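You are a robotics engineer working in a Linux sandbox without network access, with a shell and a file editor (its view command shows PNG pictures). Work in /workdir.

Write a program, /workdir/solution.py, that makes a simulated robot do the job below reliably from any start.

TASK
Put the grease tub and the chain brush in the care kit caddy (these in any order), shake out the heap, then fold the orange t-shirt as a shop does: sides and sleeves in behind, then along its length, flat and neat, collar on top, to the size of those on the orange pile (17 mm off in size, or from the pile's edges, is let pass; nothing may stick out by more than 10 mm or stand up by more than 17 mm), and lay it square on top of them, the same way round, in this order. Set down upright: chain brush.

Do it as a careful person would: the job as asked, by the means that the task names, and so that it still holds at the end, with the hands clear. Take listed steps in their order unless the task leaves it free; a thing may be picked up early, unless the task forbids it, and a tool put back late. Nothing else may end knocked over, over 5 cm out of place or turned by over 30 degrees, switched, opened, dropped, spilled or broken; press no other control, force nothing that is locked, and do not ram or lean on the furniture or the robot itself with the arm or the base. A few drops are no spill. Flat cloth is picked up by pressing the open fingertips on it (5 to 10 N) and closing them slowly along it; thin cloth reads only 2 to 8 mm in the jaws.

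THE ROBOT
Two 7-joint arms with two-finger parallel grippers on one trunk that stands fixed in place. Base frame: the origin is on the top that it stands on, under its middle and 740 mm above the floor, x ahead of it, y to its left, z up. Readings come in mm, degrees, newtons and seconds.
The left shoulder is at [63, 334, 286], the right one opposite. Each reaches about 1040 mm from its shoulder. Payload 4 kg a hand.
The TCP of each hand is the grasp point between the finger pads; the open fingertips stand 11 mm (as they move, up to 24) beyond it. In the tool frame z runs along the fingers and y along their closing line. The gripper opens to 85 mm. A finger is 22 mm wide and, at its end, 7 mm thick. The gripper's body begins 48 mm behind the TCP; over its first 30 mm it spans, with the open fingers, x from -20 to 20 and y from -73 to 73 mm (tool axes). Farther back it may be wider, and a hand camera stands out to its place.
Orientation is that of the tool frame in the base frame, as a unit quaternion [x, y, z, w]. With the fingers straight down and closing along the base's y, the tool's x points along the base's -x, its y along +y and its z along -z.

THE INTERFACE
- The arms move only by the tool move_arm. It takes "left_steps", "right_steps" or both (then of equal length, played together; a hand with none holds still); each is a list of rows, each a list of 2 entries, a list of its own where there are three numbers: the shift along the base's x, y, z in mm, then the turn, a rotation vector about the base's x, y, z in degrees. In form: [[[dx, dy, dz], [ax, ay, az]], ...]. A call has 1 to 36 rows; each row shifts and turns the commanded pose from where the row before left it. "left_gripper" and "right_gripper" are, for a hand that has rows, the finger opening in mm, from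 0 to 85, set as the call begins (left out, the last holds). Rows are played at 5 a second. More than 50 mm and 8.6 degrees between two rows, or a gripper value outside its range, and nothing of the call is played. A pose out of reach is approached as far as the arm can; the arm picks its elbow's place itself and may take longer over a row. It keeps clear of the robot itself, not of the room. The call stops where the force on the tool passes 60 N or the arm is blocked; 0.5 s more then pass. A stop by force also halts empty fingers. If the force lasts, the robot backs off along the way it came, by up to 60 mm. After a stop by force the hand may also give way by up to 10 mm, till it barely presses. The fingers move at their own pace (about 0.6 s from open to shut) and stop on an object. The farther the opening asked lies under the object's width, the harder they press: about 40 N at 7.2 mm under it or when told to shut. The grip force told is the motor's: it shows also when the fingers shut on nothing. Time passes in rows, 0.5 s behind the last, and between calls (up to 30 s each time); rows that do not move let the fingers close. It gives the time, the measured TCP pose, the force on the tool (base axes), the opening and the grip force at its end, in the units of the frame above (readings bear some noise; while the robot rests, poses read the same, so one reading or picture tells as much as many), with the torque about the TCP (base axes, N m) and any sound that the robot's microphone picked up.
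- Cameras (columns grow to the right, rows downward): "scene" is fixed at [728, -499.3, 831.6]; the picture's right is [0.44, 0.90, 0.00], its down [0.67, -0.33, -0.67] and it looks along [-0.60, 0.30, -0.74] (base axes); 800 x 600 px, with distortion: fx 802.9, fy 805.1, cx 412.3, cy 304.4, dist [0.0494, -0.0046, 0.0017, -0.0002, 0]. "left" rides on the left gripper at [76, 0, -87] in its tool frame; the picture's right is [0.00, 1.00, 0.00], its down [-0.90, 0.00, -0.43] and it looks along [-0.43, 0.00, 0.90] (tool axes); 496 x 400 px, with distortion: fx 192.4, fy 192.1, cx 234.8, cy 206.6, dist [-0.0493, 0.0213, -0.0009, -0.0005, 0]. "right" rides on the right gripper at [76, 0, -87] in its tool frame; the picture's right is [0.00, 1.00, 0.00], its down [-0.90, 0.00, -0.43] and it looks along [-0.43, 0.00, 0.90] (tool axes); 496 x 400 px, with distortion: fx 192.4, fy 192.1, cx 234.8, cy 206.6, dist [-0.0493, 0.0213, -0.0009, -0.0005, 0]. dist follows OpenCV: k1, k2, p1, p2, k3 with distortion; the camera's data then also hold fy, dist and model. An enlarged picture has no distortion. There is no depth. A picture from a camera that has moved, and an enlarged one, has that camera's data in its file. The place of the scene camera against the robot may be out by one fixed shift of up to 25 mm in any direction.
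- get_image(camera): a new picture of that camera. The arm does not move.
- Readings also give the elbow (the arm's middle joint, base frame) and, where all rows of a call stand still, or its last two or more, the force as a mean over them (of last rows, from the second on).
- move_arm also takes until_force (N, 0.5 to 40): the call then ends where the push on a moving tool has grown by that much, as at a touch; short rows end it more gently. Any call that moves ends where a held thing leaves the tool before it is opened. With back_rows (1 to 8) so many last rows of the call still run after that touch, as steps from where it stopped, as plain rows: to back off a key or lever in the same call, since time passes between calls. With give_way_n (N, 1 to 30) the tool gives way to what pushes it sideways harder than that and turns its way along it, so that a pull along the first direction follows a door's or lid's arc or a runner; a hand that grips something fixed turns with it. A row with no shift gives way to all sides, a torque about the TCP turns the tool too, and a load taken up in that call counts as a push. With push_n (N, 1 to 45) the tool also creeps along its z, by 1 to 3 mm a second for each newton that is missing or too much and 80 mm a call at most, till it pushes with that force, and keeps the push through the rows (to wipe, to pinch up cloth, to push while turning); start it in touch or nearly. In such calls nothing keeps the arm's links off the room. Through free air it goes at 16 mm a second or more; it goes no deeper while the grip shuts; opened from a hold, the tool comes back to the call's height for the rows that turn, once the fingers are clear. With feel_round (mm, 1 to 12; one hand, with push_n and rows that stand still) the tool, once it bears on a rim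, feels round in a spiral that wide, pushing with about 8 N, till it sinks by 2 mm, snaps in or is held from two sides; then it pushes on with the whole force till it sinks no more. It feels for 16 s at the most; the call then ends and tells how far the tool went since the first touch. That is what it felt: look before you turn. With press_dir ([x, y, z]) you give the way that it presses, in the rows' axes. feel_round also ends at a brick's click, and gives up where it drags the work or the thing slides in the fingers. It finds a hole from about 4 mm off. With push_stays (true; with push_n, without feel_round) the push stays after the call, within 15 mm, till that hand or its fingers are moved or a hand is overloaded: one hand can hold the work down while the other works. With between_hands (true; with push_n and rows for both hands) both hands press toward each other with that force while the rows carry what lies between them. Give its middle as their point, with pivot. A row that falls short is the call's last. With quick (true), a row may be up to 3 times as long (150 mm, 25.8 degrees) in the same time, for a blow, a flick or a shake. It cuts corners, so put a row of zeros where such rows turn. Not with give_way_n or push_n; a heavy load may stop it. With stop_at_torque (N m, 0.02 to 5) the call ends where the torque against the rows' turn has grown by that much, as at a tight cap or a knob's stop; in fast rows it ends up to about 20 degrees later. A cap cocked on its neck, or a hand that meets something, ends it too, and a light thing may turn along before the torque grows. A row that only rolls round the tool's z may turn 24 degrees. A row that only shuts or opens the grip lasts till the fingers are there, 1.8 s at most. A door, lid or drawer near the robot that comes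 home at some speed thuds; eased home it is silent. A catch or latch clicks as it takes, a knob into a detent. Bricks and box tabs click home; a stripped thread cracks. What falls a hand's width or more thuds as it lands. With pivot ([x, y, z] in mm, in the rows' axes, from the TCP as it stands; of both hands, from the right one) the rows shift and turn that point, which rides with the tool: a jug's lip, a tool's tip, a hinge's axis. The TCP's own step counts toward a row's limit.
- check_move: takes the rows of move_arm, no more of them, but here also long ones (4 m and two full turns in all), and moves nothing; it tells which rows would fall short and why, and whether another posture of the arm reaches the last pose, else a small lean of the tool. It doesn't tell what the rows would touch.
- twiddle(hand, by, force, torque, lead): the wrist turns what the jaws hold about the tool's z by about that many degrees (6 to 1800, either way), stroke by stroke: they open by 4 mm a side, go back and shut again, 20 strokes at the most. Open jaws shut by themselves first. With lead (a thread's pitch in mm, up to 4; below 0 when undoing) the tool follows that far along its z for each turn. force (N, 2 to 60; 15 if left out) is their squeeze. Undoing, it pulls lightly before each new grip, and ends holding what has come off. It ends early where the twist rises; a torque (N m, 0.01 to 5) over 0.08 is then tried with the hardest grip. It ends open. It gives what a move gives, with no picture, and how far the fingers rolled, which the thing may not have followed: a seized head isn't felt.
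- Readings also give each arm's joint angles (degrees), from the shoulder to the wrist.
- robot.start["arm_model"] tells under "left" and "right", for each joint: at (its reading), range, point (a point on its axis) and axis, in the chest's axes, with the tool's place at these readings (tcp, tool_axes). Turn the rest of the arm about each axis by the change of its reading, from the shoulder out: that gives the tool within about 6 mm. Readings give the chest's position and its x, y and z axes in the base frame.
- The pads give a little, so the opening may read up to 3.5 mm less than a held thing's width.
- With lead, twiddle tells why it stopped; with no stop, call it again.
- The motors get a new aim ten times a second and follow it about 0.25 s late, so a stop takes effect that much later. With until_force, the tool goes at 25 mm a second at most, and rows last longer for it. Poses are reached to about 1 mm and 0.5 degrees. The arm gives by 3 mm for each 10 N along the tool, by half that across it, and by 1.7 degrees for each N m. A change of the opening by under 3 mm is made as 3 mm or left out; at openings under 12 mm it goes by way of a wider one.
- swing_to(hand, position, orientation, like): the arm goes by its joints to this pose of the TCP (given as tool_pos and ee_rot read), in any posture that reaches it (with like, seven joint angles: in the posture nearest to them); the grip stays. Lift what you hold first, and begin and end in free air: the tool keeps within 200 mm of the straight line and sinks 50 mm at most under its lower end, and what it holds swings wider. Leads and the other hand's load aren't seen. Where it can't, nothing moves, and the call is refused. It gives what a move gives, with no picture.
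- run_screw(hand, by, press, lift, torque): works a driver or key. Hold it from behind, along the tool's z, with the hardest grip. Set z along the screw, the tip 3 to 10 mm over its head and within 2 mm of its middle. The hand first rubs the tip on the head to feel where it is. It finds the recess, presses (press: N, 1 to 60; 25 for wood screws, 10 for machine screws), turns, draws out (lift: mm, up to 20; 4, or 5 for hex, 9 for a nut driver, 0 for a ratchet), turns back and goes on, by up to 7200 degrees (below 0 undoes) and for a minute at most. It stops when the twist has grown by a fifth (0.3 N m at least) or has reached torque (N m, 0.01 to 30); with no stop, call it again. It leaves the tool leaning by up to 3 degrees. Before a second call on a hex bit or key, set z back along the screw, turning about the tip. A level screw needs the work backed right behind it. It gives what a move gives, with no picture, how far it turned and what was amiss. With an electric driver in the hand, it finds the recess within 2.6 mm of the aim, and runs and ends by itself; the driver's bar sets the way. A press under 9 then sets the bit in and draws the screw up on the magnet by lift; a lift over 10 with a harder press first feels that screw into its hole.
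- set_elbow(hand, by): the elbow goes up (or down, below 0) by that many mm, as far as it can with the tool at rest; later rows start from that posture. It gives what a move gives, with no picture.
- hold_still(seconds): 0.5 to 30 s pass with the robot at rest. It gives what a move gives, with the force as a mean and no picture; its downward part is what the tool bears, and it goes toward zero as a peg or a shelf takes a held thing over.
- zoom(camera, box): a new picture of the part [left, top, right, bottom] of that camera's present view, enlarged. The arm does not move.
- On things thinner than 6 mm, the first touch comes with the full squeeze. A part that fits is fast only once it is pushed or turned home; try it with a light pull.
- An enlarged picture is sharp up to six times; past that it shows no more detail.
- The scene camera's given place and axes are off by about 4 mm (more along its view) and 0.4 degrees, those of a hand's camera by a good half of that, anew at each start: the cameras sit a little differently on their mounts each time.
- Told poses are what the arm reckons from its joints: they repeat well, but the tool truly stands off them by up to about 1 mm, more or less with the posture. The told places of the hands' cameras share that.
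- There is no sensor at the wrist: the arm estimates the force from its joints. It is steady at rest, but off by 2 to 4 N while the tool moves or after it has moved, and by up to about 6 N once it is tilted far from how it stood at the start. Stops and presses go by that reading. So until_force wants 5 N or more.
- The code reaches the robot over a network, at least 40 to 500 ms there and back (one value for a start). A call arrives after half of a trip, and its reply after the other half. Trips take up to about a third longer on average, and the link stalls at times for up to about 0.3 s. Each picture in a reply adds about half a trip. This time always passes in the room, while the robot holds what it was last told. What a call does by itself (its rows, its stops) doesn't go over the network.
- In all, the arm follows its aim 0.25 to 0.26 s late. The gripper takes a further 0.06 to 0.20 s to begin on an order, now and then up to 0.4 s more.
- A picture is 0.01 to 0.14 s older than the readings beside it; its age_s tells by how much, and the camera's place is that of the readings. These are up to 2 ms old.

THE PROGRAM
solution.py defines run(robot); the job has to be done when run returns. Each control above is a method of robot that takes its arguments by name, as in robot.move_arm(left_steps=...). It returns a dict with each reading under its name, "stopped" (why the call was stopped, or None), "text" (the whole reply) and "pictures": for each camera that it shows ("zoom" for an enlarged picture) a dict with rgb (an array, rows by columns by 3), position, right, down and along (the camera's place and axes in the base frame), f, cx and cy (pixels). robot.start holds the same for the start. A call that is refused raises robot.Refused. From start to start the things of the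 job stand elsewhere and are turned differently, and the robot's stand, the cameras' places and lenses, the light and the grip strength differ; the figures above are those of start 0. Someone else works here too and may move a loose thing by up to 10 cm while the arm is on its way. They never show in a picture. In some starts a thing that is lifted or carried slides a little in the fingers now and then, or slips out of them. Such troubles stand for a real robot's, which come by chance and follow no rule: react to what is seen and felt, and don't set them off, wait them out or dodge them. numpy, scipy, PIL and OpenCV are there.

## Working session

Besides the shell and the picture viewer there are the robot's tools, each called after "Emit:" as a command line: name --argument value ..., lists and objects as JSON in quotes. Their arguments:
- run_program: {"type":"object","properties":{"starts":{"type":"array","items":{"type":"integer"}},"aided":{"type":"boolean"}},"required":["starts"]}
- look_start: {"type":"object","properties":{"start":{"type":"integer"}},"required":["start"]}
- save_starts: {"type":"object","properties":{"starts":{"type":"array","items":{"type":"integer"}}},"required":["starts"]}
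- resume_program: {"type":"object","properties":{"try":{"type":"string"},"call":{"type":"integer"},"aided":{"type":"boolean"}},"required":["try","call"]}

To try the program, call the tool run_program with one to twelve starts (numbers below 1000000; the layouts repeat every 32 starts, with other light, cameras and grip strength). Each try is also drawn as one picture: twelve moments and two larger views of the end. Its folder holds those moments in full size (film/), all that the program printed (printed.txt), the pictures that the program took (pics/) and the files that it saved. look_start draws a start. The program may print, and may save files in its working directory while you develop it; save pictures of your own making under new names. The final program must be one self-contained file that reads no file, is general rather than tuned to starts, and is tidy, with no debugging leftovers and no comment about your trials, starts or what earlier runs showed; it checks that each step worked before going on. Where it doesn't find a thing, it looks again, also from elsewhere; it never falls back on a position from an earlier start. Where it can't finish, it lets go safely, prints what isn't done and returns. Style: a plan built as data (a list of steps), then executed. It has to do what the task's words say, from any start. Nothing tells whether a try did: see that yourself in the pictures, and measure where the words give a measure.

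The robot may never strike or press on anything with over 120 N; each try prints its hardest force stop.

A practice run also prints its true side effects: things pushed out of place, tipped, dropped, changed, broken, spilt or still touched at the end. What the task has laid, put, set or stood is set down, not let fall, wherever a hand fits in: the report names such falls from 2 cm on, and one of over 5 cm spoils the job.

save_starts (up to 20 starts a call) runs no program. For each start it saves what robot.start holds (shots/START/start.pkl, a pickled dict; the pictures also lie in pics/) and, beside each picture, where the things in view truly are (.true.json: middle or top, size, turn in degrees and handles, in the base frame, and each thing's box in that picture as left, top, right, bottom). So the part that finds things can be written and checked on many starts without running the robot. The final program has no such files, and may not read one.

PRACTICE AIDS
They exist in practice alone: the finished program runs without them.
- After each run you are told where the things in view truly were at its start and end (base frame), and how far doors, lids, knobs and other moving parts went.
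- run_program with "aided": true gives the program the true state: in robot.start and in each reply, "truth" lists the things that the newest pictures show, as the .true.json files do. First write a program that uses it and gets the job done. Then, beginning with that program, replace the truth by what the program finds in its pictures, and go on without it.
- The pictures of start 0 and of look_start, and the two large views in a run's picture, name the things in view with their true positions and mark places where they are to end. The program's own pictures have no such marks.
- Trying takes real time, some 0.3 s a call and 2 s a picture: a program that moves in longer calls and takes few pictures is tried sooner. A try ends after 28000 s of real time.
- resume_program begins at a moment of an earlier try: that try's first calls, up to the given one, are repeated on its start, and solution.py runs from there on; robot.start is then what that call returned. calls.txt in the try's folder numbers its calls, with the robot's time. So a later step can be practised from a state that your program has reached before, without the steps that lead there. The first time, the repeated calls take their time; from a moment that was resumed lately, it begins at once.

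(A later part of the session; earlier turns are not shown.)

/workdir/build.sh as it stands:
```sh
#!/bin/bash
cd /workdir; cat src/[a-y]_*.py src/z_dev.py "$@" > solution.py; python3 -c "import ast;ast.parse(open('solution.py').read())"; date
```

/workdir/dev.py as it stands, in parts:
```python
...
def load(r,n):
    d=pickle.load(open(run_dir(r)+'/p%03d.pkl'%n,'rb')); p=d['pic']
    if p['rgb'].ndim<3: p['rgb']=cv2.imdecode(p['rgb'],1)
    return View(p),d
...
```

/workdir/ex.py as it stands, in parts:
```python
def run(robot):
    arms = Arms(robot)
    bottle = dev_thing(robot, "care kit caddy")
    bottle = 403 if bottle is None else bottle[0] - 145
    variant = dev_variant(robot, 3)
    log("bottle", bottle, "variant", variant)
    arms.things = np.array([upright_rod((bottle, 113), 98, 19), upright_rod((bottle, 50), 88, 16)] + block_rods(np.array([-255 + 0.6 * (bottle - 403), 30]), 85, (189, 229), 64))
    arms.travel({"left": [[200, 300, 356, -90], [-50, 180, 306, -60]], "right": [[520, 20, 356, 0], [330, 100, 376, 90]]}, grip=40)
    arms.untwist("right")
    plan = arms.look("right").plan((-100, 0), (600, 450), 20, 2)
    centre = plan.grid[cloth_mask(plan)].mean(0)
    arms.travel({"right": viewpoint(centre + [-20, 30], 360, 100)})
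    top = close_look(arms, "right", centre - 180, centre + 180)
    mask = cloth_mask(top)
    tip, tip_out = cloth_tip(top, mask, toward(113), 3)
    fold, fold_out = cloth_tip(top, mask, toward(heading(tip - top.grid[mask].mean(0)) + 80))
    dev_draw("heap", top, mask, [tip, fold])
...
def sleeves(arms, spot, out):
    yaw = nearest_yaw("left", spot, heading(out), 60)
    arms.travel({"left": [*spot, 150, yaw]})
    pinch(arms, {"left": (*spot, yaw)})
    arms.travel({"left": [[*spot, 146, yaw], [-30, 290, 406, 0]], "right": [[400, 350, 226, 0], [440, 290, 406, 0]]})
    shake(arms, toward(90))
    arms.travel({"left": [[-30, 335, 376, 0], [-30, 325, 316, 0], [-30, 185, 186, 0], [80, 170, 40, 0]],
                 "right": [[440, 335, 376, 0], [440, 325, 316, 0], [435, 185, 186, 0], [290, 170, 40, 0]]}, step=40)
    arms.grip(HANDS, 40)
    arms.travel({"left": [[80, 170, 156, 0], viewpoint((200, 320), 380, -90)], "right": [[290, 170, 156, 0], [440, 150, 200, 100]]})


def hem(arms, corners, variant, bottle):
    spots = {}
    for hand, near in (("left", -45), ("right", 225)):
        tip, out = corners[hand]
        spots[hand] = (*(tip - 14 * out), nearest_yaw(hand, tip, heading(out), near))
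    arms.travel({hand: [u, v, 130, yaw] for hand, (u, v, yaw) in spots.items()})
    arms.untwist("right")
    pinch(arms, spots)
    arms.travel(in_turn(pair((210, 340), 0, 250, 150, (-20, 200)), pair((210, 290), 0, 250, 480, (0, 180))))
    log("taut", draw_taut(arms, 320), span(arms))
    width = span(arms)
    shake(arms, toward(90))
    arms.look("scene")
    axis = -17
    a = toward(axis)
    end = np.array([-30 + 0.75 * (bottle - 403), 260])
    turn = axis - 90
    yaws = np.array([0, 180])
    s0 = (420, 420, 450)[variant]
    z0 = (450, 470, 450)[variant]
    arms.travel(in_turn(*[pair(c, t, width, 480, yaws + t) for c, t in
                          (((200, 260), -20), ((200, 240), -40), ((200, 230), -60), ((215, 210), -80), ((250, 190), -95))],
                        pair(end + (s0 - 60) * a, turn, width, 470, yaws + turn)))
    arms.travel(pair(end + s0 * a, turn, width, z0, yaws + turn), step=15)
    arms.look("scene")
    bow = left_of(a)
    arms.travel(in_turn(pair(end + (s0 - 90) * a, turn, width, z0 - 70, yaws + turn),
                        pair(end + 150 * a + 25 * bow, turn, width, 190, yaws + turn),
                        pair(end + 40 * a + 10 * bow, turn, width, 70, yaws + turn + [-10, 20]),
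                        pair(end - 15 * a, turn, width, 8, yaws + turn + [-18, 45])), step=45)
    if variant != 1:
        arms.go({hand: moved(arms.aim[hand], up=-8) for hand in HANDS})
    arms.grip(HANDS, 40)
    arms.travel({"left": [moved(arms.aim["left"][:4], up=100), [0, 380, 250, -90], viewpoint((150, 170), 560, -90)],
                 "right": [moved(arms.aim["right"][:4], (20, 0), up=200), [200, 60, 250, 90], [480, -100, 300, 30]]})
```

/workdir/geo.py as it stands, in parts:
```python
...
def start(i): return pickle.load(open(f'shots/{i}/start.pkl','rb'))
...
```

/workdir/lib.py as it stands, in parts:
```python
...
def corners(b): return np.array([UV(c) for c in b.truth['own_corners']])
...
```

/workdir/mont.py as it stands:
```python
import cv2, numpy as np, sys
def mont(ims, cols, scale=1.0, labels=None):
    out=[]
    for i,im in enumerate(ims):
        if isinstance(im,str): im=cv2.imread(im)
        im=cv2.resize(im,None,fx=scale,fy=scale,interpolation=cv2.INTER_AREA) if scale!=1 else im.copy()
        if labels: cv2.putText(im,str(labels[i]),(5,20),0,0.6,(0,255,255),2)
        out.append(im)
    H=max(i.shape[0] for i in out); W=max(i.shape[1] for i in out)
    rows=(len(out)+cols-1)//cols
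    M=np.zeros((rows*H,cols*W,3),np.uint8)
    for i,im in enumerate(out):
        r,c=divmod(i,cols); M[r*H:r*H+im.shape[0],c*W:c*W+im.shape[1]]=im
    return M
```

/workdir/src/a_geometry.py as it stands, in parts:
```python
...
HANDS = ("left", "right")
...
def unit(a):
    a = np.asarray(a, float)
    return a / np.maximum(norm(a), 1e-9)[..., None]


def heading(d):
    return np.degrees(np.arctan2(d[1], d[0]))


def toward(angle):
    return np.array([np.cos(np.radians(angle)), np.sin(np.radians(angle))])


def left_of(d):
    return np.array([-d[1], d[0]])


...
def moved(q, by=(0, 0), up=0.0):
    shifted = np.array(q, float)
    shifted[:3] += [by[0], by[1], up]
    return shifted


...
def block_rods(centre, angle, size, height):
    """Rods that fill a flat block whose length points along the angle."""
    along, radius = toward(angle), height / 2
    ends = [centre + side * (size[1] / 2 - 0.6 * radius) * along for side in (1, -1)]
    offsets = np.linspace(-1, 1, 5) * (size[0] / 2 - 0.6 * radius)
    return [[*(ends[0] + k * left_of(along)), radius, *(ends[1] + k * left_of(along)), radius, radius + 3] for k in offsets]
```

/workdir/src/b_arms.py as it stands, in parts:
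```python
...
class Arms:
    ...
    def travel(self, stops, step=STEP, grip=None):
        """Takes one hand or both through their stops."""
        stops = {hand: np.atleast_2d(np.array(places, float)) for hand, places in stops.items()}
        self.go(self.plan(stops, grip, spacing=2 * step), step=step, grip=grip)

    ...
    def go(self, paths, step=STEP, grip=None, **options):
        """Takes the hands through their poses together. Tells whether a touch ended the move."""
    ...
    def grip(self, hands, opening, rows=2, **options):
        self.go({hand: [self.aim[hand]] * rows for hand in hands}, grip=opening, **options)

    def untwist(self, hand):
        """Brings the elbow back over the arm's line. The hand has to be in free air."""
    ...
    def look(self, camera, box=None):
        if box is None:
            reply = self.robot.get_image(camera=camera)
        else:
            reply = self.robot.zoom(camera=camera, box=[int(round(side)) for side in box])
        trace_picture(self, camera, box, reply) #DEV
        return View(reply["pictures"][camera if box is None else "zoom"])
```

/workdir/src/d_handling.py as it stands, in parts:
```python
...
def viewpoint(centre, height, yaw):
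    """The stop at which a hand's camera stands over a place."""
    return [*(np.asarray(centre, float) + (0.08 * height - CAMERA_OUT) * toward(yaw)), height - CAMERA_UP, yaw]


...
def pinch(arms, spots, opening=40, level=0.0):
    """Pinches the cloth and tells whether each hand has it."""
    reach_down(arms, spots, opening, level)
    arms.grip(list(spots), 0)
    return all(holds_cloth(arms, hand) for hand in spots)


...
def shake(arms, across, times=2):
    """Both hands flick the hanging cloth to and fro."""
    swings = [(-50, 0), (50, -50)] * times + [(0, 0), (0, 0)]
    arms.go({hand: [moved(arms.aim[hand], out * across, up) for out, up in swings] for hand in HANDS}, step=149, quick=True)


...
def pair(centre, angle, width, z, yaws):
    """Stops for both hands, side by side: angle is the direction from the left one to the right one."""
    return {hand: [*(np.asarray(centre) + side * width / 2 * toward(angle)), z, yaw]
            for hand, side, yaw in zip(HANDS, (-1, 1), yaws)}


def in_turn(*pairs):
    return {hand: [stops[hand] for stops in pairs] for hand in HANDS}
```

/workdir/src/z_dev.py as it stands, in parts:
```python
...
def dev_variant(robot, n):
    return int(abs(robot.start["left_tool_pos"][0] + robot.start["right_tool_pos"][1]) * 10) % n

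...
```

```bash
cd /workdir && cat tops.py big.py pics.py dev.py fake.py t1.py; ls runs; ls runs/017_start2; cat runs/017_start2/calls.txt | cut -c1-150 | head -60
```

```text
"montage of the last (or n-th) hand pictures of a run, as plans with the true corners"
from dev import *
import sys,os
run=sys.argv[1]; n=int(sys.argv[2]); lo=eval(sys.argv[3]) if len(sys.argv)>3 else (-200,-150); hi=eval(sys.argv[4]) if len(sys.argv)>4 else (480,450)
sc=float(sys.argv[5]) if len(sys.argv)>5 else 1.7
ims=[];lab=[]
for d in sorted(glob.glob('runs/%s_*'%run)):
    fs=sorted(glob.glob(d+'/p0*.pkl'))
    k=n if n>0 else len(fs)+1+n
    if not os.path.exists(d+'/p%03d.pkl'%k): continue
    v,dd=load(os.path.basename(d),k); p=v.plan(lo,hi,2,sc); im=np.ascontiguousarray(p.rgb[:,:,::-1]); l=d.split('_')[-1][5:]
    for t in dd['truth'] or []:
        if t['name']=='orange t-shirt':
            l+=' %.2f'%t['lies_open']
            for c in t['own_corners']+[t['neck']]:
                c=BENCH.T@c; cv2.circle(im,tuple(np.round((c[:2]-p.low)/sc).astype(int).tolist()),3,(0,255,0),-1)
    ims.append(np.ascontiguousarray(im[::-1])); lab.append(l)
cv2.imwrite('v/a.png',mont(ims,min(len(ims),int(1650/ims[0].shape[1])),1,lab))
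"large plans with a grid: big.py scale lo hi run:n ..."
from dev import *
import sys
sc=float(sys.argv[1]); lo=eval(sys.argv[2]); hi=eval(sys.argv[3]); ims=[]; lab=[]
for a in sys.argv[4:]:
    r,n,*z=a.split(':'); v,dd=load(r,int(n)); p=v.plan(lo,hi,float(z[0]) if z else 3,sc); im=np.ascontiguousarray(p.rgb[:,:,::-1])
    for t in dd['truth'] or []:
        if t['name']=='orange t-shirt':
            for c in t['own_corners']+[t['neck']]:
                c=BENCH.T@c; cv2.circle(im,tuple(np.round((c[:2]-p.low)/sc).astype(int).tolist()),3,(0,255,0),-1)
    im=np.ascontiguousarray(im[::-1]); H=im.shape[0]
    for u in range(int(np.ceil(lo[0]/50))*50,hi[0],50):
        c=int((u-lo[0])/sc); im[::5,c]=(255,255,0); cv2.putText(im,str(u),(c+2,H-4),0,0.4,(255,255,0),1)
    for w in range(int(np.ceil(lo[1]/50))*50,hi[1],50):
        c=H-1-int((w-lo[1])/sc); im[c,::5]=(255,255,0); cv2.putText(im,str(w),(2,c-2),0,0.4,(255,255,0),1)
    ims.append(im); lab.append(a)
cv2.imwrite('v/a.png',mont(ims,min(len(ims),max(1,int(1700/ims[0].shape[1]))),1,lab))
"montage of pictures: run:n run:n ..."
from dev import *
import sys
ims=[];lab=[]
sc=float(sys.argv[1])
for a in sys.argv[2:]:
    r,n=a.split(':')
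    for d in sorted(glob.glob('runs/'+r+('' if 'start' in r else '_*'))):
        for k in n.split(','):
            try: im=bgr(load(d[5:],int(k))[0].rgb)
            except FileNotFoundError: continue
            f=sc*min(800/im.shape[1],600/im.shape[0]); ims.append(cv2.resize(im,None,fx=f,fy=f,interpolation=cv2.INTER_AREA)); lab.append(d[5:]+':'+k)
cv2.imwrite('v/a.png',mont(ims,min(len(ims),int(1650/(800*sc))),1,lab))
import glob
for _f in sorted(glob.glob('/workdir/src/[a-y]_*.py'))+['/workdir/src/z_dev.py']: exec(compile(open(_f).read(),_f,'exec'))
from mont import mont
def run_dir(r): return sorted(glob.glob('/workdir/runs/'+r+'*'))[0] if '_' not in r else '/workdir/runs/'+r
def load(r,n):
    d=pickle.load(open(run_dir(r)+'/p%03d.pkl'%n,'rb')); p=d['pic']
    if p['rgb'].ndim<3: p['rgb']=cv2.imdecode(p['rgb'],1)
    return View(p),d
def bgr(x): return np.ascontiguousarray(x[:,:,::-1])
def pim(plan): return np.ascontiguousarray(plan.rgb[::-1,:,::-1])
"offline stand-in: plays the moves with the kinematic model and reports clearances"
from dev import *
import time as _t
class Fake(Arms):
    def __init__(s,start=10,bottle=403,quiet=False):
        class R: pass
        r=R(); r.start=pickle.load(open('/workdir/shots/%d/start.pkl'%start,'rb')); Arms.__init__(s,r)
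        s.J={h:np.array(r.start[h+'_joint angles']) for h in HANDS}; s.G={h:85 for h in HANDS}; s.quiet=quiet; s.worst={}
        s.things=np.array([upright_rod((bottle,113),98,19),upright_rod((bottle,50),88,16)]); s.rows=0; s.ready=True
    def joints(s,h): return s.J[h] if hasattr(s,'J') else Arms.joints(s,h)
    def gap(s,h): return s.G[h]
    def measured(s,h): return s.aim[h].copy() if hasattr(s,'ready') else Arms.measured(s,h)
    def go(s,paths,step=STEP,grip=None,**o):
        ch=s.cut({h:np.atleast_2d(p) for h,p in paths.items()},step); n=len(next(iter(ch.values()))); s.rows+=n+3
        full={h:ch.get(h,np.tile(s.aim[h],(n,1))) for h in HANDS}; sw={}; JJ={}
        for h in HANDS:
            if h in ch and grip is not None: s.G[h]=max(grip,3)
            JJ[h]=s.chain[h].follow(s.J[h],full[h][0],full[h]) if h in ch else np.tile(s.J[h],(n,1))
            sw[h]=np.array([s.chain[h].swivel(j) for j in JJ[h]])
        for h in ch:
            cl=clearances(h,full[h],s.G[h],sw[h],s.things,arm_balls(other(h),full[other(h)],s.G[other(h)],sw[other(h)])[0])
            cl['q7']=3*(175-abs(JJ[h][:,6])); cl['q5']=3*(175-abs(JJ[h][:,4]))
            tight={k:(int(v.min()),int(v.argmin())) for k,v in cl.items() if v.min()<14}
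            for k,v in cl.items(): s.worst[h[0]+k]=min(s.worst.get(h[0]+k,999),int(v.min()))
            s.aim[h]=full[h][-1].copy(); s.J[h]=JJ[h][-1]
            if not s.quiet: print(h[0],n-1,np.round(s.aim[h]).astype(int).tolist(),'maxlean',int(norm(full[h][:,4:]).max()),'J',np.round(s.J[h]).astype(int).tolist(),tight or '')
        return False
    def look(s,*a): return None
    def untwist(s,h):
        if abs(s.J[h][2])>12:
            j=s.chain[h].untwisted(s.J[h],s.aim[h]); print('untwist',h,s.J[h].round(),j.round(),norm(s.chain[h].place(j)[0]-s.aim[h][:3]).round(1)); s.J[h]=j
from fake import *
exec(open('ex.py').read())
import sys
log=print
def draw_taut(a,m):
    a.aim['left'][0]-=17; a.aim['right'][0]+=17
for st,c,tip,to,fold,fo,b,var in [(10,(324,232),(281,321),104,(230,196),182,503,0),(0,(150,228),(125,320),110,(60,190),185,353,1),(7,(300,270),(215,340),140,(230,180),220,403,2)]:
    a=Fake(st,b,True); t=time.time()
    a.things=np.vstack([a.things,block_rods(np.array([-255+.6*(b-403), 30]), 85, (189, 229), 64)])
    a.travel({"left": [[200, 300, 356, -90], [-50, 180, 306, -60]], "right": [[520, 20, 356, 0], [330, 100, 376, 90]]}, grip=40)
    a.untwist('right')
    c=np.array(c,float)
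    a.travel({"right": viewpoint(c + [-20, 30], 360, 100)})
    unfold(a,c,np.array(tip,float),toward(to),np.array(fold,float),toward(fo))
    sleeves(a,np.array([144.,153]),toward(-113))
    a.quiet=False
    hem(a,{'left':(np.array([60.,385]),toward(135)),'right':(np.array([360.,390]),toward(45))},var,b)
    print(a.worst,a.rows,time.time()-t)

002_start1
004_start0
005_start0
005_start30
006_start0
007_start0
008_start0
009_start0
010_start0
011_start0
012_start0
012_start1
012_start10
012_start18
012_start29
012_start7
013_start0
013_start1
013_start10
013_start18
013_start29
013_start7
014_start10
015_start0
015_start1
015_start10
015_start18
015_start2
015_start29
015_start4
015_start7
016_start1
016_start11
016_start15
016_start2
016_start4
016_start5
016_start6
017_start1
017_start11
017_start15
017_start2
017_start4
017_start5
017_start7
calls.txt
d003_heap.jpg
d005_apex.jpg
d007_hem.jpg
film
film.png
log.txt
p001.pkl
p002.pkl
p003.pkl
p004.pkl
p005.pkl
p006.pkl
p007.pkl
p008.pkl
p009.pkl
p010.pkl
p011.pkl
p012.pkl
pics
printed.txt
solution.py
1 7.1 s move_arm
2 7.2 s get_image
3 9.8 s move_arm
4 9.9 s get_image
5 10.1 s zoom
6 13.3 s move_arm
7 15.4 s move_arm
8 18.1 s move_arm
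9 20.7 s move_arm
10 22.3 s move_arm
11 24.5 s move_arm
12 31.0 s move_arm
13 35.1 s move_arm
14 37.2 s move_arm
15 40.5 s move_arm
16 40.5 s get_image
17 40.7 s zoom
18 44.6 s move_arm
19 46.6 s move_arm
20 48.0 s move_arm
21 51.1 s move_arm
22 53.3 s move_arm
23 57.4 s move_arm
24 58.8 s move_arm
25 63.6 s move_arm
26 63.6 s get_image
27 63.8 s zoom
28 68.5 s move_arm
29 70.6 s swing_to
30 72.3 s move_arm
31 78.0 s move_arm
32 81.2 s move_arm
33 83.6 s move_arm
34 86.0 s move_arm
35 86.1 s get_image
36 90.5 s move_arm
37 92.3 s move_arm
38 92.4 s get_image
39 96.8 s move_arm
40 97.6 s move_arm
41 100.3 s move_arm
42 106.3 s move_arm
43 106.4 s get_image
44 106.5 s zoom
45 106.7 s get_image
```

View /workdir/start0/pics/000_scene.png

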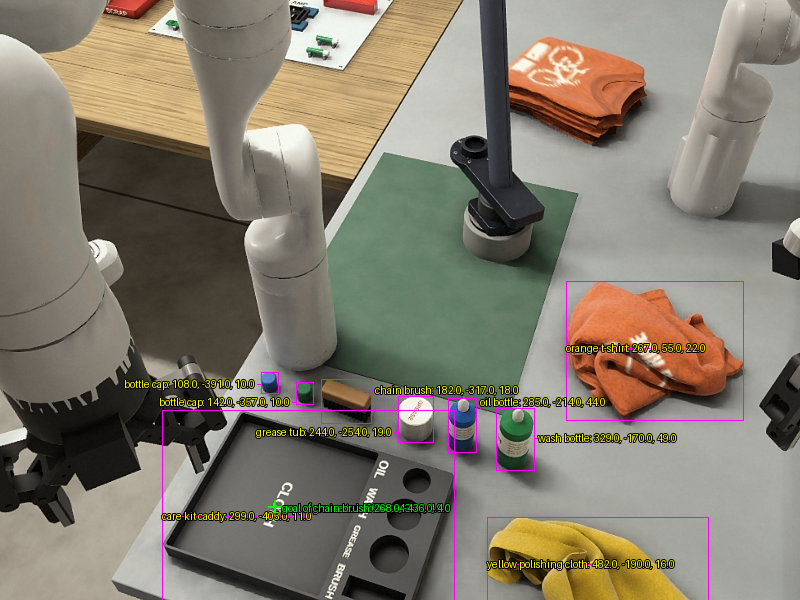

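```bash
cd /workdir && python3 tops.py 017 -2 "(-150,-130)" "(480,450)" 1.55 && cp v/a.png v/b.png && python3 tops.py 017 7 "(-30,50)" "(480,450)" 1.3
```

```text
(no output)
```

View /workdir/v/b.png

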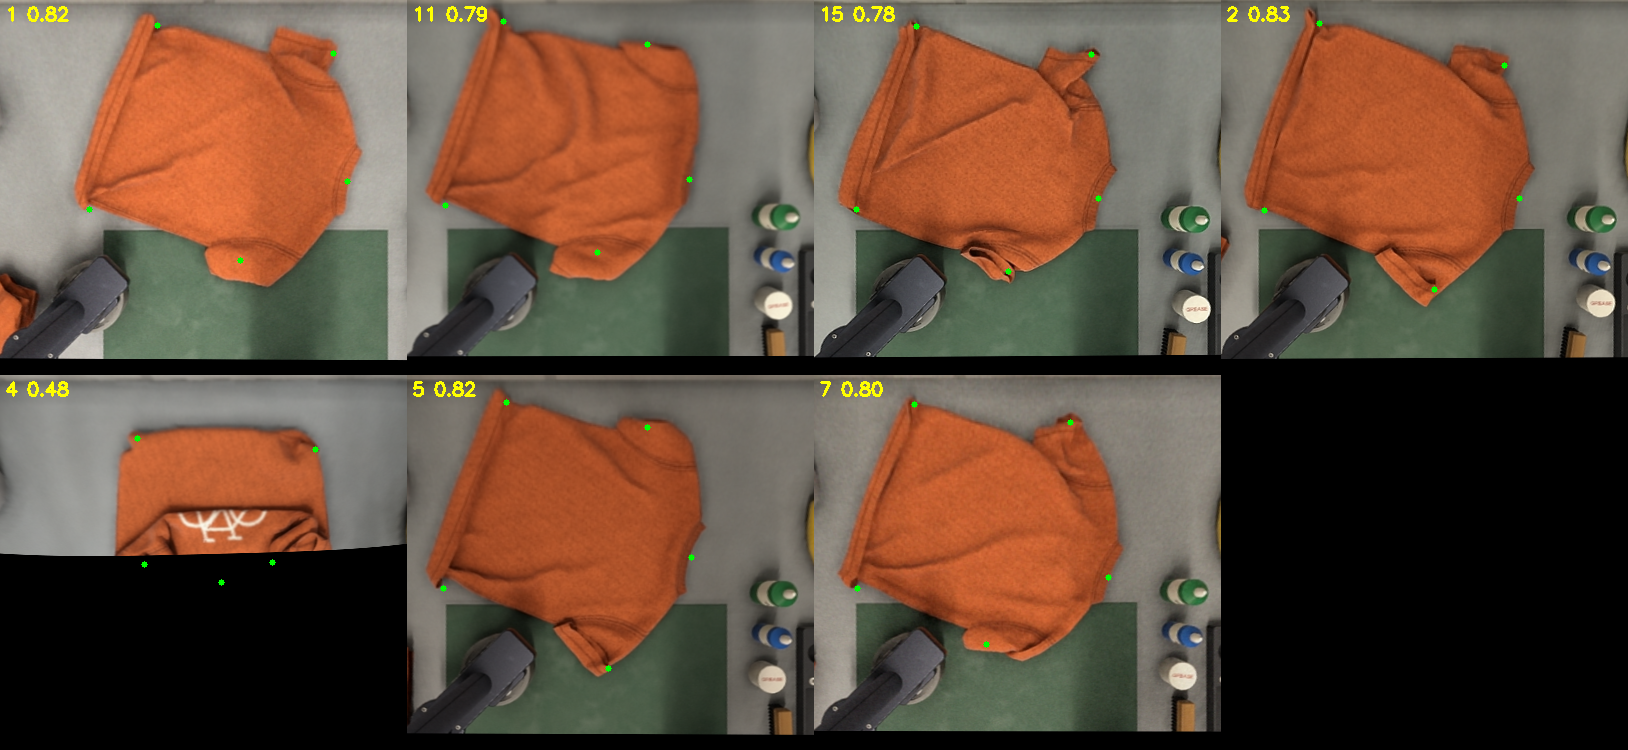

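View /workdir/runs/017_start2/film.png

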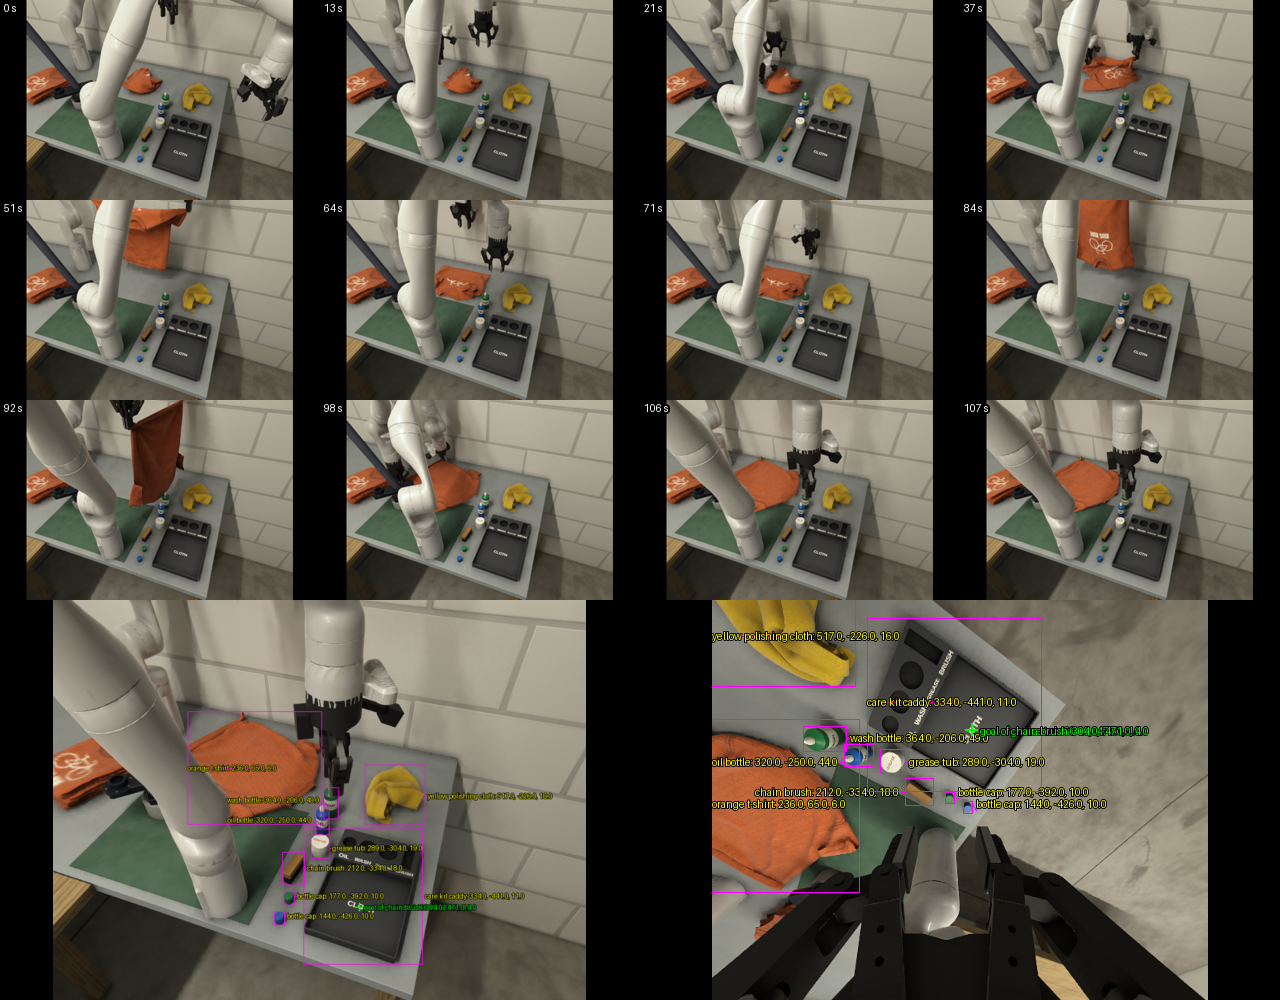

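```bash
cd /workdir && for d in runs/017_*; do grep -h "pic 7 \|pic 11 " $d/log.txt | cut -c1-170; done; sed -n '/#26/,$p' runs/017_start2/log.txt | cut -c1-170
```

```text
#27 pic 7 left zoom [[331, 348, 2], [48, 352, 2], [75, 158, 53], [288, 146, 33], [194, 124, 2]] open 0.48 top 64.0
#44 pic 11 left zoom [[-12, 125, 17], [93, 412, 8], [366, 368, 8], [221, 46, 3], [388, 169, 7]] open 0.82 top 33.0
#27 pic 7 left zoom [[339, 339, 2], [49, 348, 6], [60, 170, 40], [290, 157, 54], [192, 135, 2]] open 0.48 top 62.0
#42 pic 11 left zoom [[-91, 132, 23], [-1, 417, 30], [222, 382, 1], [145, 59, 3], [288, 172, 10]] open 0.79 top 37.0
#28 pic 7 left zoom [[327, 354, 2], [50, 368, 4], [62, 168, 46], [288, 173, 35], [194, 140, 2]] open 0.47 top 63.0
#45 pic 11 left zoom [[-84, 125, 10], [8, 409, 21], [280, 366, 4], [151, 29, 5], [291, 142, 3]] open 0.78 top 44.0
#27 pic 7 left zoom [[349, 363, 2], [39, 353, 2], [69, 164, 50], [298, 164, 48], [197, 111, 2]] open 0.52 top 60.0
#44 pic 11 left zoom [[-83, 124, 12], [2, 414, 29], [288, 349, 2], [180, 2, 20], [311, 143, 3]] open 0.83 top 30.0
#27 pic 7 left zoom [[338, 335, 12], [63, 351, 2], [74, 157, 50], [272, 159, 32], [192, 129, 2]] open 0.48 top 56.0
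#27 pic 7 left zoom [[337, 357, 3], [44, 355, 1], [91, 188, 39], [308, 185, 26], [194, 139, 2]] open 0.55 top 54.0
#44 pic 11 left zoom [[-94, 120, 28], [3, 407, 5], [223, 368, 1], [161, -4, 29], [290, 167, 2]] open 0.82 top 36.0
#28 pic 7 left zoom [[328, 339, 6], [32, 353, 2], [87, 243, 32], [300, 173, 51], [194, 156, 6]] open 0.47 top 58.0
#45 pic 11 left zoom [[-83, 120, 16], [4, 404, 26], [246, 378, 6], [117, 33, 3], [306, 136, 7]] open 0.8 top 34.0
#26 pic 6 left  [[349, 363, 2], [39, 353, 2], [69, 164, 50], [298, 164, 48], [197, 111, 2]] open 0.52 top 60.0
#27 pic 7 left zoom [[349, 363, 2], [39, 353, 2], [69, 164, 50], [298, 164, 48], [197, 111, 2]] open 0.52 top 60.0
#28 l 16 r  3 t68.5 [46, 349, 129, -42, 0, 0] e0.7 F [-1, -1, 0] gap 40.0  sw0 q7 59 
#28 r 16 r  3 t68.5 [337, 354, 130, 227, 0, 0] e0.8 F [2, 0, 0] gap 40.0  sw-23 q7 126 
#29 untwist right [ 22.  44. -31.  77.  23.  66. 127.] [ 37.  40.  -3.  77.   2.  63. 142.] 70.6 [ 0.4 -0.9  0.1 -0.1 -0.2 -0.3] time_s: 70.6
#30 l  5 r  6 t72.3 [45, 349, 1, -42, -3, 2] e0.8 F [-1, -1, 1] gap 40.0  sw-1 q7 53 
#30 r  5 r  6 t72.3 [337, 355, 1, 227, 0, 0] e1.2 F [1, 0, 4] gap 40.0  sw-2 q7 141 
#31 l  2 r 28 t78.0 [46, 350, 2, -42, -3, 2] e1.9 F [-1, 0, 5] gap 3.3  sw0 q7 53 
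#31 r  2 r 28 t78.0 [336, 356, 2, 228, 0, 0] e2.9 F [0, 2, 5] gap 3.3  sw-3 q7 142 
#32 l 12 r 19 t81.2 [84, 290, 480, 0, 0, 0] e0.7 F [-3, 0, 2] gap 3.3  sw0 q7 3 
#32 r 12 r 19 t81.2 [335, 290, 479, 180, 4, 7] e1.1 F [0, 1, -1] gap 3.3  sw4 q7 98 
#33 l  9 r 11 t83.6 [51, 291, 480, 0, 0, 0] e1.3 F [2, -1, 1] gap 3.3 {'until_force': 7} sw0 q7 4 
#33 r  9 r 11 t83.6 [369, 290, 480, 180, 4, 7] e1.2 F [-3, 1, 1] gap 3.3 {'until_force': 7} sw4 q7 102 
taut False 320.0
#34 l  6 r 12 t86.0 [51, 290, 481, 0, 0, 0] e1.0 F [2, -2, 1] gap 3.3 {'quick': True} sw0 q7 3 
#34 r  6 r 12 t86.0 [369, 289, 480, 180, 4, 7] e1.3 F [-3, 0, -1] gap 3.3 {'quick': True} sw4 q7 102 
#35 pic 8 scene  [[380, 288, 488], [45, 289, 487], [22, 293, 147], [399, 300, 151], [214, 298, 74]] open 0.14 top 497.0
#36 l 18 r 18 t90.5 [362, 307, 470, -107, 11, 6] e1.2 F [-3, -3, 0] gap 3.3  sw-2 q7 110 
#36 r 18 r 18 t90.5 [268, 2, 469, 73, 2, 3] e0.7 F [2, 4, -1] gap 3.0  sw1 q7 -22 
#37 l  6 r  7 t92.3 [419, 290, 450, -107, 17, 5] e0.7 F [-2, -3, 0] gap 3.3  sw-1 q7 108 
#37 r  6 r  7 t92.3 [325, -16, 450, 73, 0, 0] e0.6 F [1, 2, -1] gap 3.0  sw-8 q7 -8 
#38 pic 9 scene  [[321, -25, 457], [419, 295, 455], [433, 294, 109], [340, -26, 119], [368, 122, 41]] open 0.12 top 465.0
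#39 l 18 r 20 t96.8 [2, 417, 8, -125, -15, 26] e0.3 F [-2, -3, 1] gap 3.3  sw-8 q7 82 
#39 r 18 r 20 t96.8 [-91, 112, 8, 118, 1, 0] e0.9 F [3, 3, 2] gap 3.3  sw-17 q7 -44 
#40 l  1 r  4 t97.6 [3, 418, 7, -125, -15, 26] e7.0 F [-1, -2, 20] gap 3.3  sw-9 q7 82 
#40 r  1 r  4 t97.6 [-91, 113, 4, 118, 1, 0] e4.0 F [3, 3, 8] gap 3.3  sw-16 q7 -45 
#41 l  2 r 12 t100.3 [2, 416, 9, -125, -15, 26] e9.0 F [-2, -1, 4] gap 40.7  sw-8 q7 82 
#41 r  2 r 12 t100.3 [-91, 115, 4, 117, 1, 1] e5.5 F [0, 1, 0] gap 40.0  sw-16 q7 -45 TIGHT {'things': (5, 0)}
#42 l 22 r  9 t106.3 [151, 202, 449, -90, 0, 0] e1.1 F [-2, 0, 0] gap 40.0  sw0 q7 78 
#42 r 22 r  9 t106.3 [479, -100, 298, 30, 0, 0] e1.9 F [0, 0, 0] gap 40.0  sw-9 q7 -3 TIGHT {'things': (5, 0)}
#43 pic 10 left  [[-83, 124, 12], [2, 414, 29], [288, 349, 2], [180, 2, 20], [311, 143, 3]] open 0.83 top 30.0
#44 pic 11 left zoom [[-83, 124, 12], [2, 414, 29], [288, 349, 2], [180, 2, 20], [311, 143, 3]] open 0.83 top 30.0
#45 pic 12 scene  [[-83, 124, 12], [2, 414, 29], [288, 349, 2], [180, 2, 20], [311, 143, 3]] open 0.83 top 30.0
```

```bash
cd /workdir && python3 big.py 0.62 "(-120,40)" "(380,450)" 017_start2:7 017_start2:11; python3 - <<'E'
from dev import *
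v,d=load('017_start2',11)
for t in d['truth']:
    if 'shirt' in t['name'] or 'pile' in t['name']: print(t)
E
```

```text
{'name': 'orange t-shirt', 'centre': [236.0, 65.0, 6.0], 'corners': [[460.0, 46.0, 10.0], [290.0, 304.0, 21.0], [21.0, 167.0, 1.0], [105.0, -133.0, 14.0]], 'top_z': 30.0, 'own_corners': [[29.0, 147.0, 12.0], [294.0, 291.0, 29.0], [451.0, 43.0, 2.0], [129.0, -126.0, 20.0]], 'lies_open': 0.83, 'neck': [321.0, -119.0, 3.0]}
```

View /workdir/v/a.png

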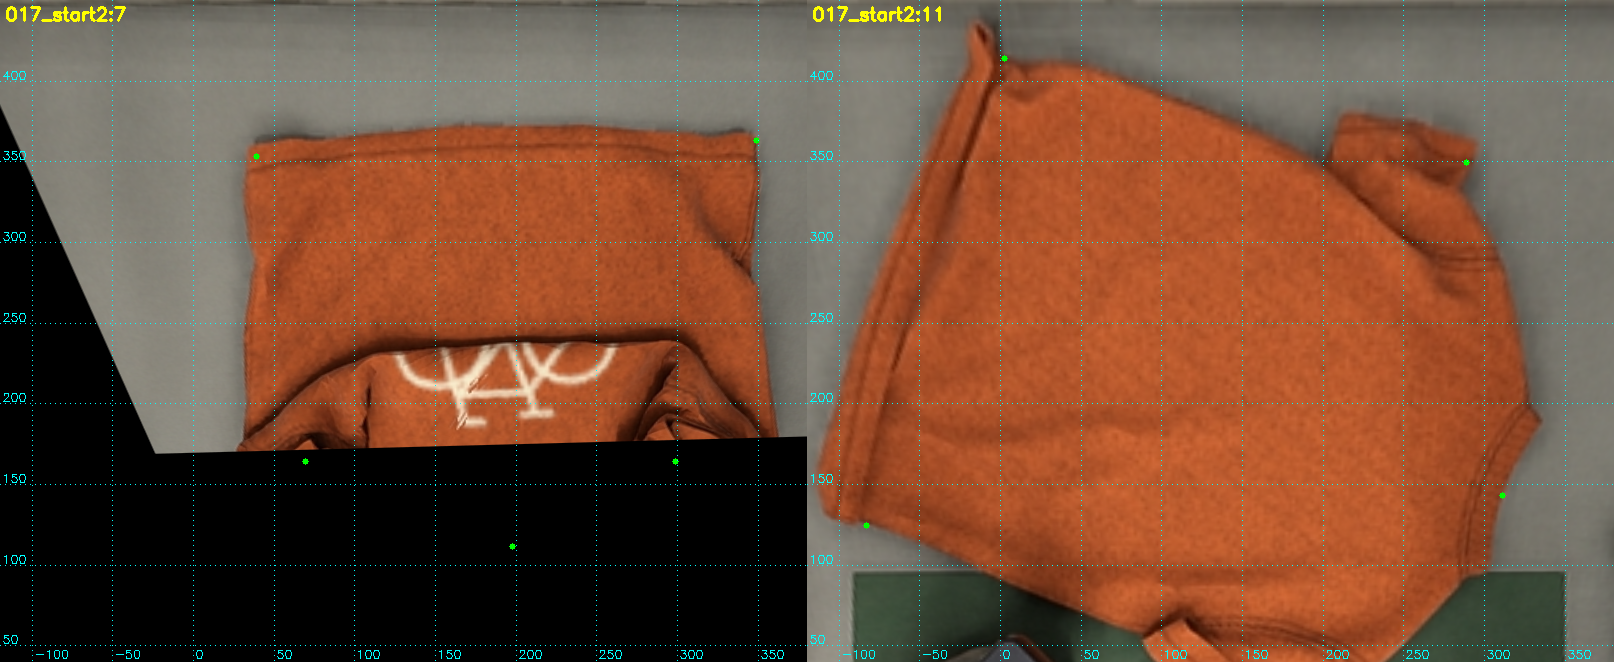

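```bash
cd /workdir && python3 - <<'E'
import re
s=open('ex.py').read()
s=s[:s.index('def hem(')]
s=s.replace('variant = dev_variant(robot, 3)','variant = dev_variant(robot, 6)')
s=s.replace('''[[-30, 335, 376, 0], [-30, 325, 316, 0], [-30, 185, 186, 0], [80, 170, 40, 0]]''','''[[-30, 355, 376, 0], [-30, 350, 345, 0], [-30, 290, 300, 0], [-30, 165, 186, 0], [80, 160, 40, 0]]''')
s=s.replace('''[[440, 335, 376, 0], [440, 325, 316, 0], [435, 185, 186, 0], [290, 170, 40, 0]]''','''[[440, 355, 376, 0], [440, 350, 345, 0], [440, 290, 300, 0], [435, 175, 186, 0], [290, 160, 40, 0]]''')
s+='''def hem(arms, corners, variant, bottle):
    inside, opening = ((5, 36), (12, 36), (0, 30))[variant % 3]
    brush = variant in (0, 1, 2, 3)
    along = unit(corners["right"][0] - corners["left"][0])
    spots = {hand: (*(corners[hand][0] + side * 11 * along - inside * left_of(along)), heading(along) + yaw)
             for hand, side, yaw in (("left", 1, 0), ("right", -1, 180))}
    arms.travel({hand: [u, v, 130, yaw] for hand, (u, v, yaw) in spots.items()})
    arms.untwist("right")
    pinch(arms, spots, opening)
    width = 298
    mid = min(200, bottle - 215)
    yaws = np.array([0, 180])
    arms.travel(in_turn(pair((mid, 340), 0, 285, 150, yaws), pair((mid, 320), 0, width, 480, yaws)))
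    shake(arms, toward(90))
    if brush:
        arms.travel(in_turn(pair((mid, 365), 0, width, 440, yaws), pair((mid, 340), 0, width, 400, yaws), pair((mid, 230), 0, width, 300, yaws),
                            pair((mid, 90), 0, width, 320, yaws), pair((mid, 130), 0, width, 420, yaws), pair((mid, 220), 0, width, 480, yaws)), step=35)
    arms.look("scene")
    axis = -17
    a = toward(axis)
    end = np.array([-30 + 0.75 * (bottle - 403), 245])
    turn = axis - 90
    s0 = 410
    arms.travel(in_turn(*[pair(c, t, width, 480, yaws + t) for c, t in
                          (((200, 230), -20), ((200, 230), -40), ((200, 220), -60), ((215, 210), -80), ((250, 190), -95))],
                        pair(end + (s0 - 60) * a, turn, width, 470, yaws + turn)))
    arms.travel(in_turn(pair(end + s0 * a, turn, width, 450, yaws + turn), pair(end + s0 * a, turn, width, 425, yaws + turn)), step=15)
    arms.look("scene")
    bow = left_of(a)
    arms.travel(in_turn(pair(end + (s0 - 110) * a, turn, width, 365, yaws + turn),
                        pair(end + 140 * a + 25 * bow, turn, width, 230, yaws + turn),
                        pair(end + 30 * a + 10 * bow, turn, width, 80, yaws + turn),
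                        pair(end - 5 * a, turn, width, 6, yaws + turn)), step=45)
    arms.grip(HANDS, 24)
    arms.go({hand: moved(arms.aim[hand], -25 * a) for hand in HANDS}, step=12)
    arms.travel({"left": [moved(arms.aim["left"][:4], (10, 0), up=100), [0, 380, 250, -90], viewpoint((150, 170), 560, -90)],
                 "right": [moved(arms.aim["right"][:4], (40, 10), up=200), [200, 60, 250, 90], [480, -100, 300, 30]]}, grip=40)
'''
open('ex.py','w').write(s)
E
sed -i "s/    hem(a,{.*/    hem(a,{'left':(np.array([35.,365]),toward(135)),'right':(np.array([350.,365]),toward(45))},var,b)/" t1.py
python3 t1.py | cut -c1-200 | awk 'length>110 || /{/' ; python3 - <<'E'
import pickle
for s in range(32):
    st=pickle.load(open('/workdir/shots/%d/start.pkl'%s,'rb'))
    print(s,int(abs(st["left_tool_pos"][0]+st["right_tool_pos"][1])*10)%6,end='; ')
E
```

```text
r 20 [480, -100, 300, 30, 0, 0] maxlean 13 J [4, -13, 20, 114, 4, 78, -1] {'things': (7, 0)}
{'ljoints': 19, 'lwall': 18, 'lbench': 58, 'lpost': 31, 'litself': 57, 'lthings': 123, 'lother arm': 18, 'lq7': 119, 'lq5': 439, 'rjoints': 20, 'rwall': 20, 'rbench': 58, 'rpost': 16, 'ritself': 88, '
l 3 [-53, 396, 6, -107, -17, 17] maxlean 24 J [43, 36, 5, 146, 52, 20, 62] {'joints': (-1, 3)}
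r 3 [-140, 111, 6, 73, 0, 0] maxlean 0 J [85, 49, -22, 91, 24, 44, -91] {'things': (-6, 3)}
l 22 [150, 201, 449, -90, 0, 0] maxlean 30 J [44, 7, -16, 69, 2, 104, 76] {'joints': (-1, 0)}
r 22 [480, -100, 300, 30, 0, 0] maxlean 4 J [7, -13, 22, 114, 5, 78, -2] {'things': (-13, 0)}
{'ljoints': -1, 'lwall': 18, 'lbench': 47, 'lpost': 31, 'litself': 57, 'lthings': 128, 'lother arm': 20, 'lq7': 102, 'lq5': 369, 'rjoints': 20, 'rwall': 20, 'rbench': 58, 'rpost': 35, 'ritself': 88, '
l 3 [-15, 396, 6, -107, -12, 21] maxlean 23 J [51, 36, 9, 145, 57, 19, 52] {'joints': (7, 3)}
r 3 [-102, 111, 6, 73, 0, 0] maxlean 0 J [78, 48, -30, 98, 33, 43, -96] {'things': (0, 3)}
l 20 [150, 201, 449, -90, 0, 0] maxlean 29 J [47, 6, -12, 69, 1, 104, 76] {'joints': (7, 0)}
r 20 [480, -100, 300, 30, 0, 0] maxlean 0 J [-10, -12, 9, 114, 2, 78, 3] {'things': (-6, 0)}
{'ljoints': 7, 'lwall': 18, 'lbench': 49, 'lpost': 31, 'litself': 57, 'lthings': 106, 'lother arm': 16, 'lq7': 119, 'lq5': 354, 'rjoints': 21, 'rwall': 19, 'rbench': 58, 'rpost': 33, 'ritself': 88, 'r
0 1; 1 0; 2 3; 3 1; 4 2; 5 5; 6 0; 7 3; 8 2; 9 5; 10 1; 11 4; 12 5; 13 5; 14 5; 15 1; 16 5; 17 5; 18 1; 19 4; 20 3; 21 1; 22 2; 23 2; 24 2; 25 2; 26 1; 27 5; 28 2; 29 2; 30 0; 31 3; 
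```

```bash
cd /workdir && python3 - <<'E'
import json,glob
for f in sorted(glob.glob('shots/2/pics/*.true.json')):
    for t in json.load(open(f)) if isinstance(json.load(open(f)),list) else json.load(open(f)).get('things',[]):
        if 'scene' in f: print({k:v for k,v in t.items() if k!='box'})
E
```

```text
{'name': 'grease tub', 'centre': [289.0, -304.0, 19.0], 'size': [40.0, 40.0, 38.0], 'yaw': -46.0, 'tilt': 0, 'foot_top_z': [0.0, 38.0]}
{'name': 'care kit caddy', 'top': [304.0, -471.0, 4.0], 'size': [170.0, 170.0], 'yaw': -45.0}
{'name': 'chain brush', 'centre': [212.0, -334.0, 18.0], 'size': [20.0, 60.0, 36.0], 'yaw': -53.0, 'tilt': 0, 'foot_top_z': [0.0, 36.0]}
{'name': 'orange t-shirt', 'centre': [325.0, 12.0, 22.0], 'corners': [[431.0, -19.0, 11.0], [341.0, 140.0, 5.0], [222.0, 58.0, 15.0], [276.0, -70.0, 16.0]], 'top_z': 65.0, 'own_corners': [[270.0, 20.0, 3.0], [331.0, 15.0, 2.0], [319.0, -58.0, 1.0], [350.0, 133.0, 2.0]], 'lies_open': 0.22, 'neck': [382.0, 17.0, 2.0]}
{'name': 'care kit caddy', 'centre': [334.0, -441.0, 11.0], 'size': [180.0, 268.0, 22.0], 'yaw': -45.0, 'tilt': 0, 'foot_top_z': [0.0, 22.0]}
{'name': 'wash bottle', 'centre': [364.0, -206.0, 49.0], 'size': [35.0, 35.0, 98.0], 'yaw': -45.0, 'tilt': 0, 'foot_top_z': [0.0, 98.0]}
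{'name': 'yellow polishing cloth', 'centre': [517.0, -226.0, 16.0], 'corners': [[617.0, -229.0, 3.0], [610.0, -125.0, 8.0], [455.0, -222.0, 14.0], [475.0, -301.0, 1.0]], 'top_z': 56.0, 'own_corners': [[541.0, -240.0, 1.0], [475.0, -301.0, 1.0], [583.0, -285.0, 48.0], [618.0, -148.0, 1.0]], 'lies_open': 0.27}
{'name': 'oil bottle', 'centre': [320.0, -250.0, 44.0], 'size': [29.0, 29.0, 88.0], 'yaw': -45.0, 'tilt': 0, 'foot_top_z': [0.0, 88.0]}
{'name': 'bottle cap', 'centre': [177.0, -392.0, 10.0], 'size': [19.0, 19.0, 20.0], 'yaw': -45.0, 'tilt': 0, 'foot_top_z': [0.0, 20.0]}
```

```bash
cd /workdir && python3 - <<'E'
s=open('ex.py').read()
s=s.replace('''    arms.travel({"left": [[200, 300, 356, -90], [-50, 180, 306, -60]], "right": [[520, 20, 356, 0], [330, 100, 376, 90]]}, grip=40)
''','''    arms.travel({"left": [[200, 300, 356, -90], [-40, 160, 370, -70], [-170, 70, 370, -90], viewpoint((-270, -50), 480, -90)], "right": [[520, 20, 356, 0], [330, 100, 376, 90]]}, grip=40)
    arms.look("left")
    arms.travel({"left": [[-170, 70, 340, -90], [-50, 160, 306, -60]]})
''')
s=s.replace("block_rods(np.array([-255 + 0.6 * (bottle - 403), 30])","block_rods(np.array([-270 + 0.7 * (bottle - 403), 30])")
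open('ex.py','w').write(s)
E
./build.sh ex.py
```

```text
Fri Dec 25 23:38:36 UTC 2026
```

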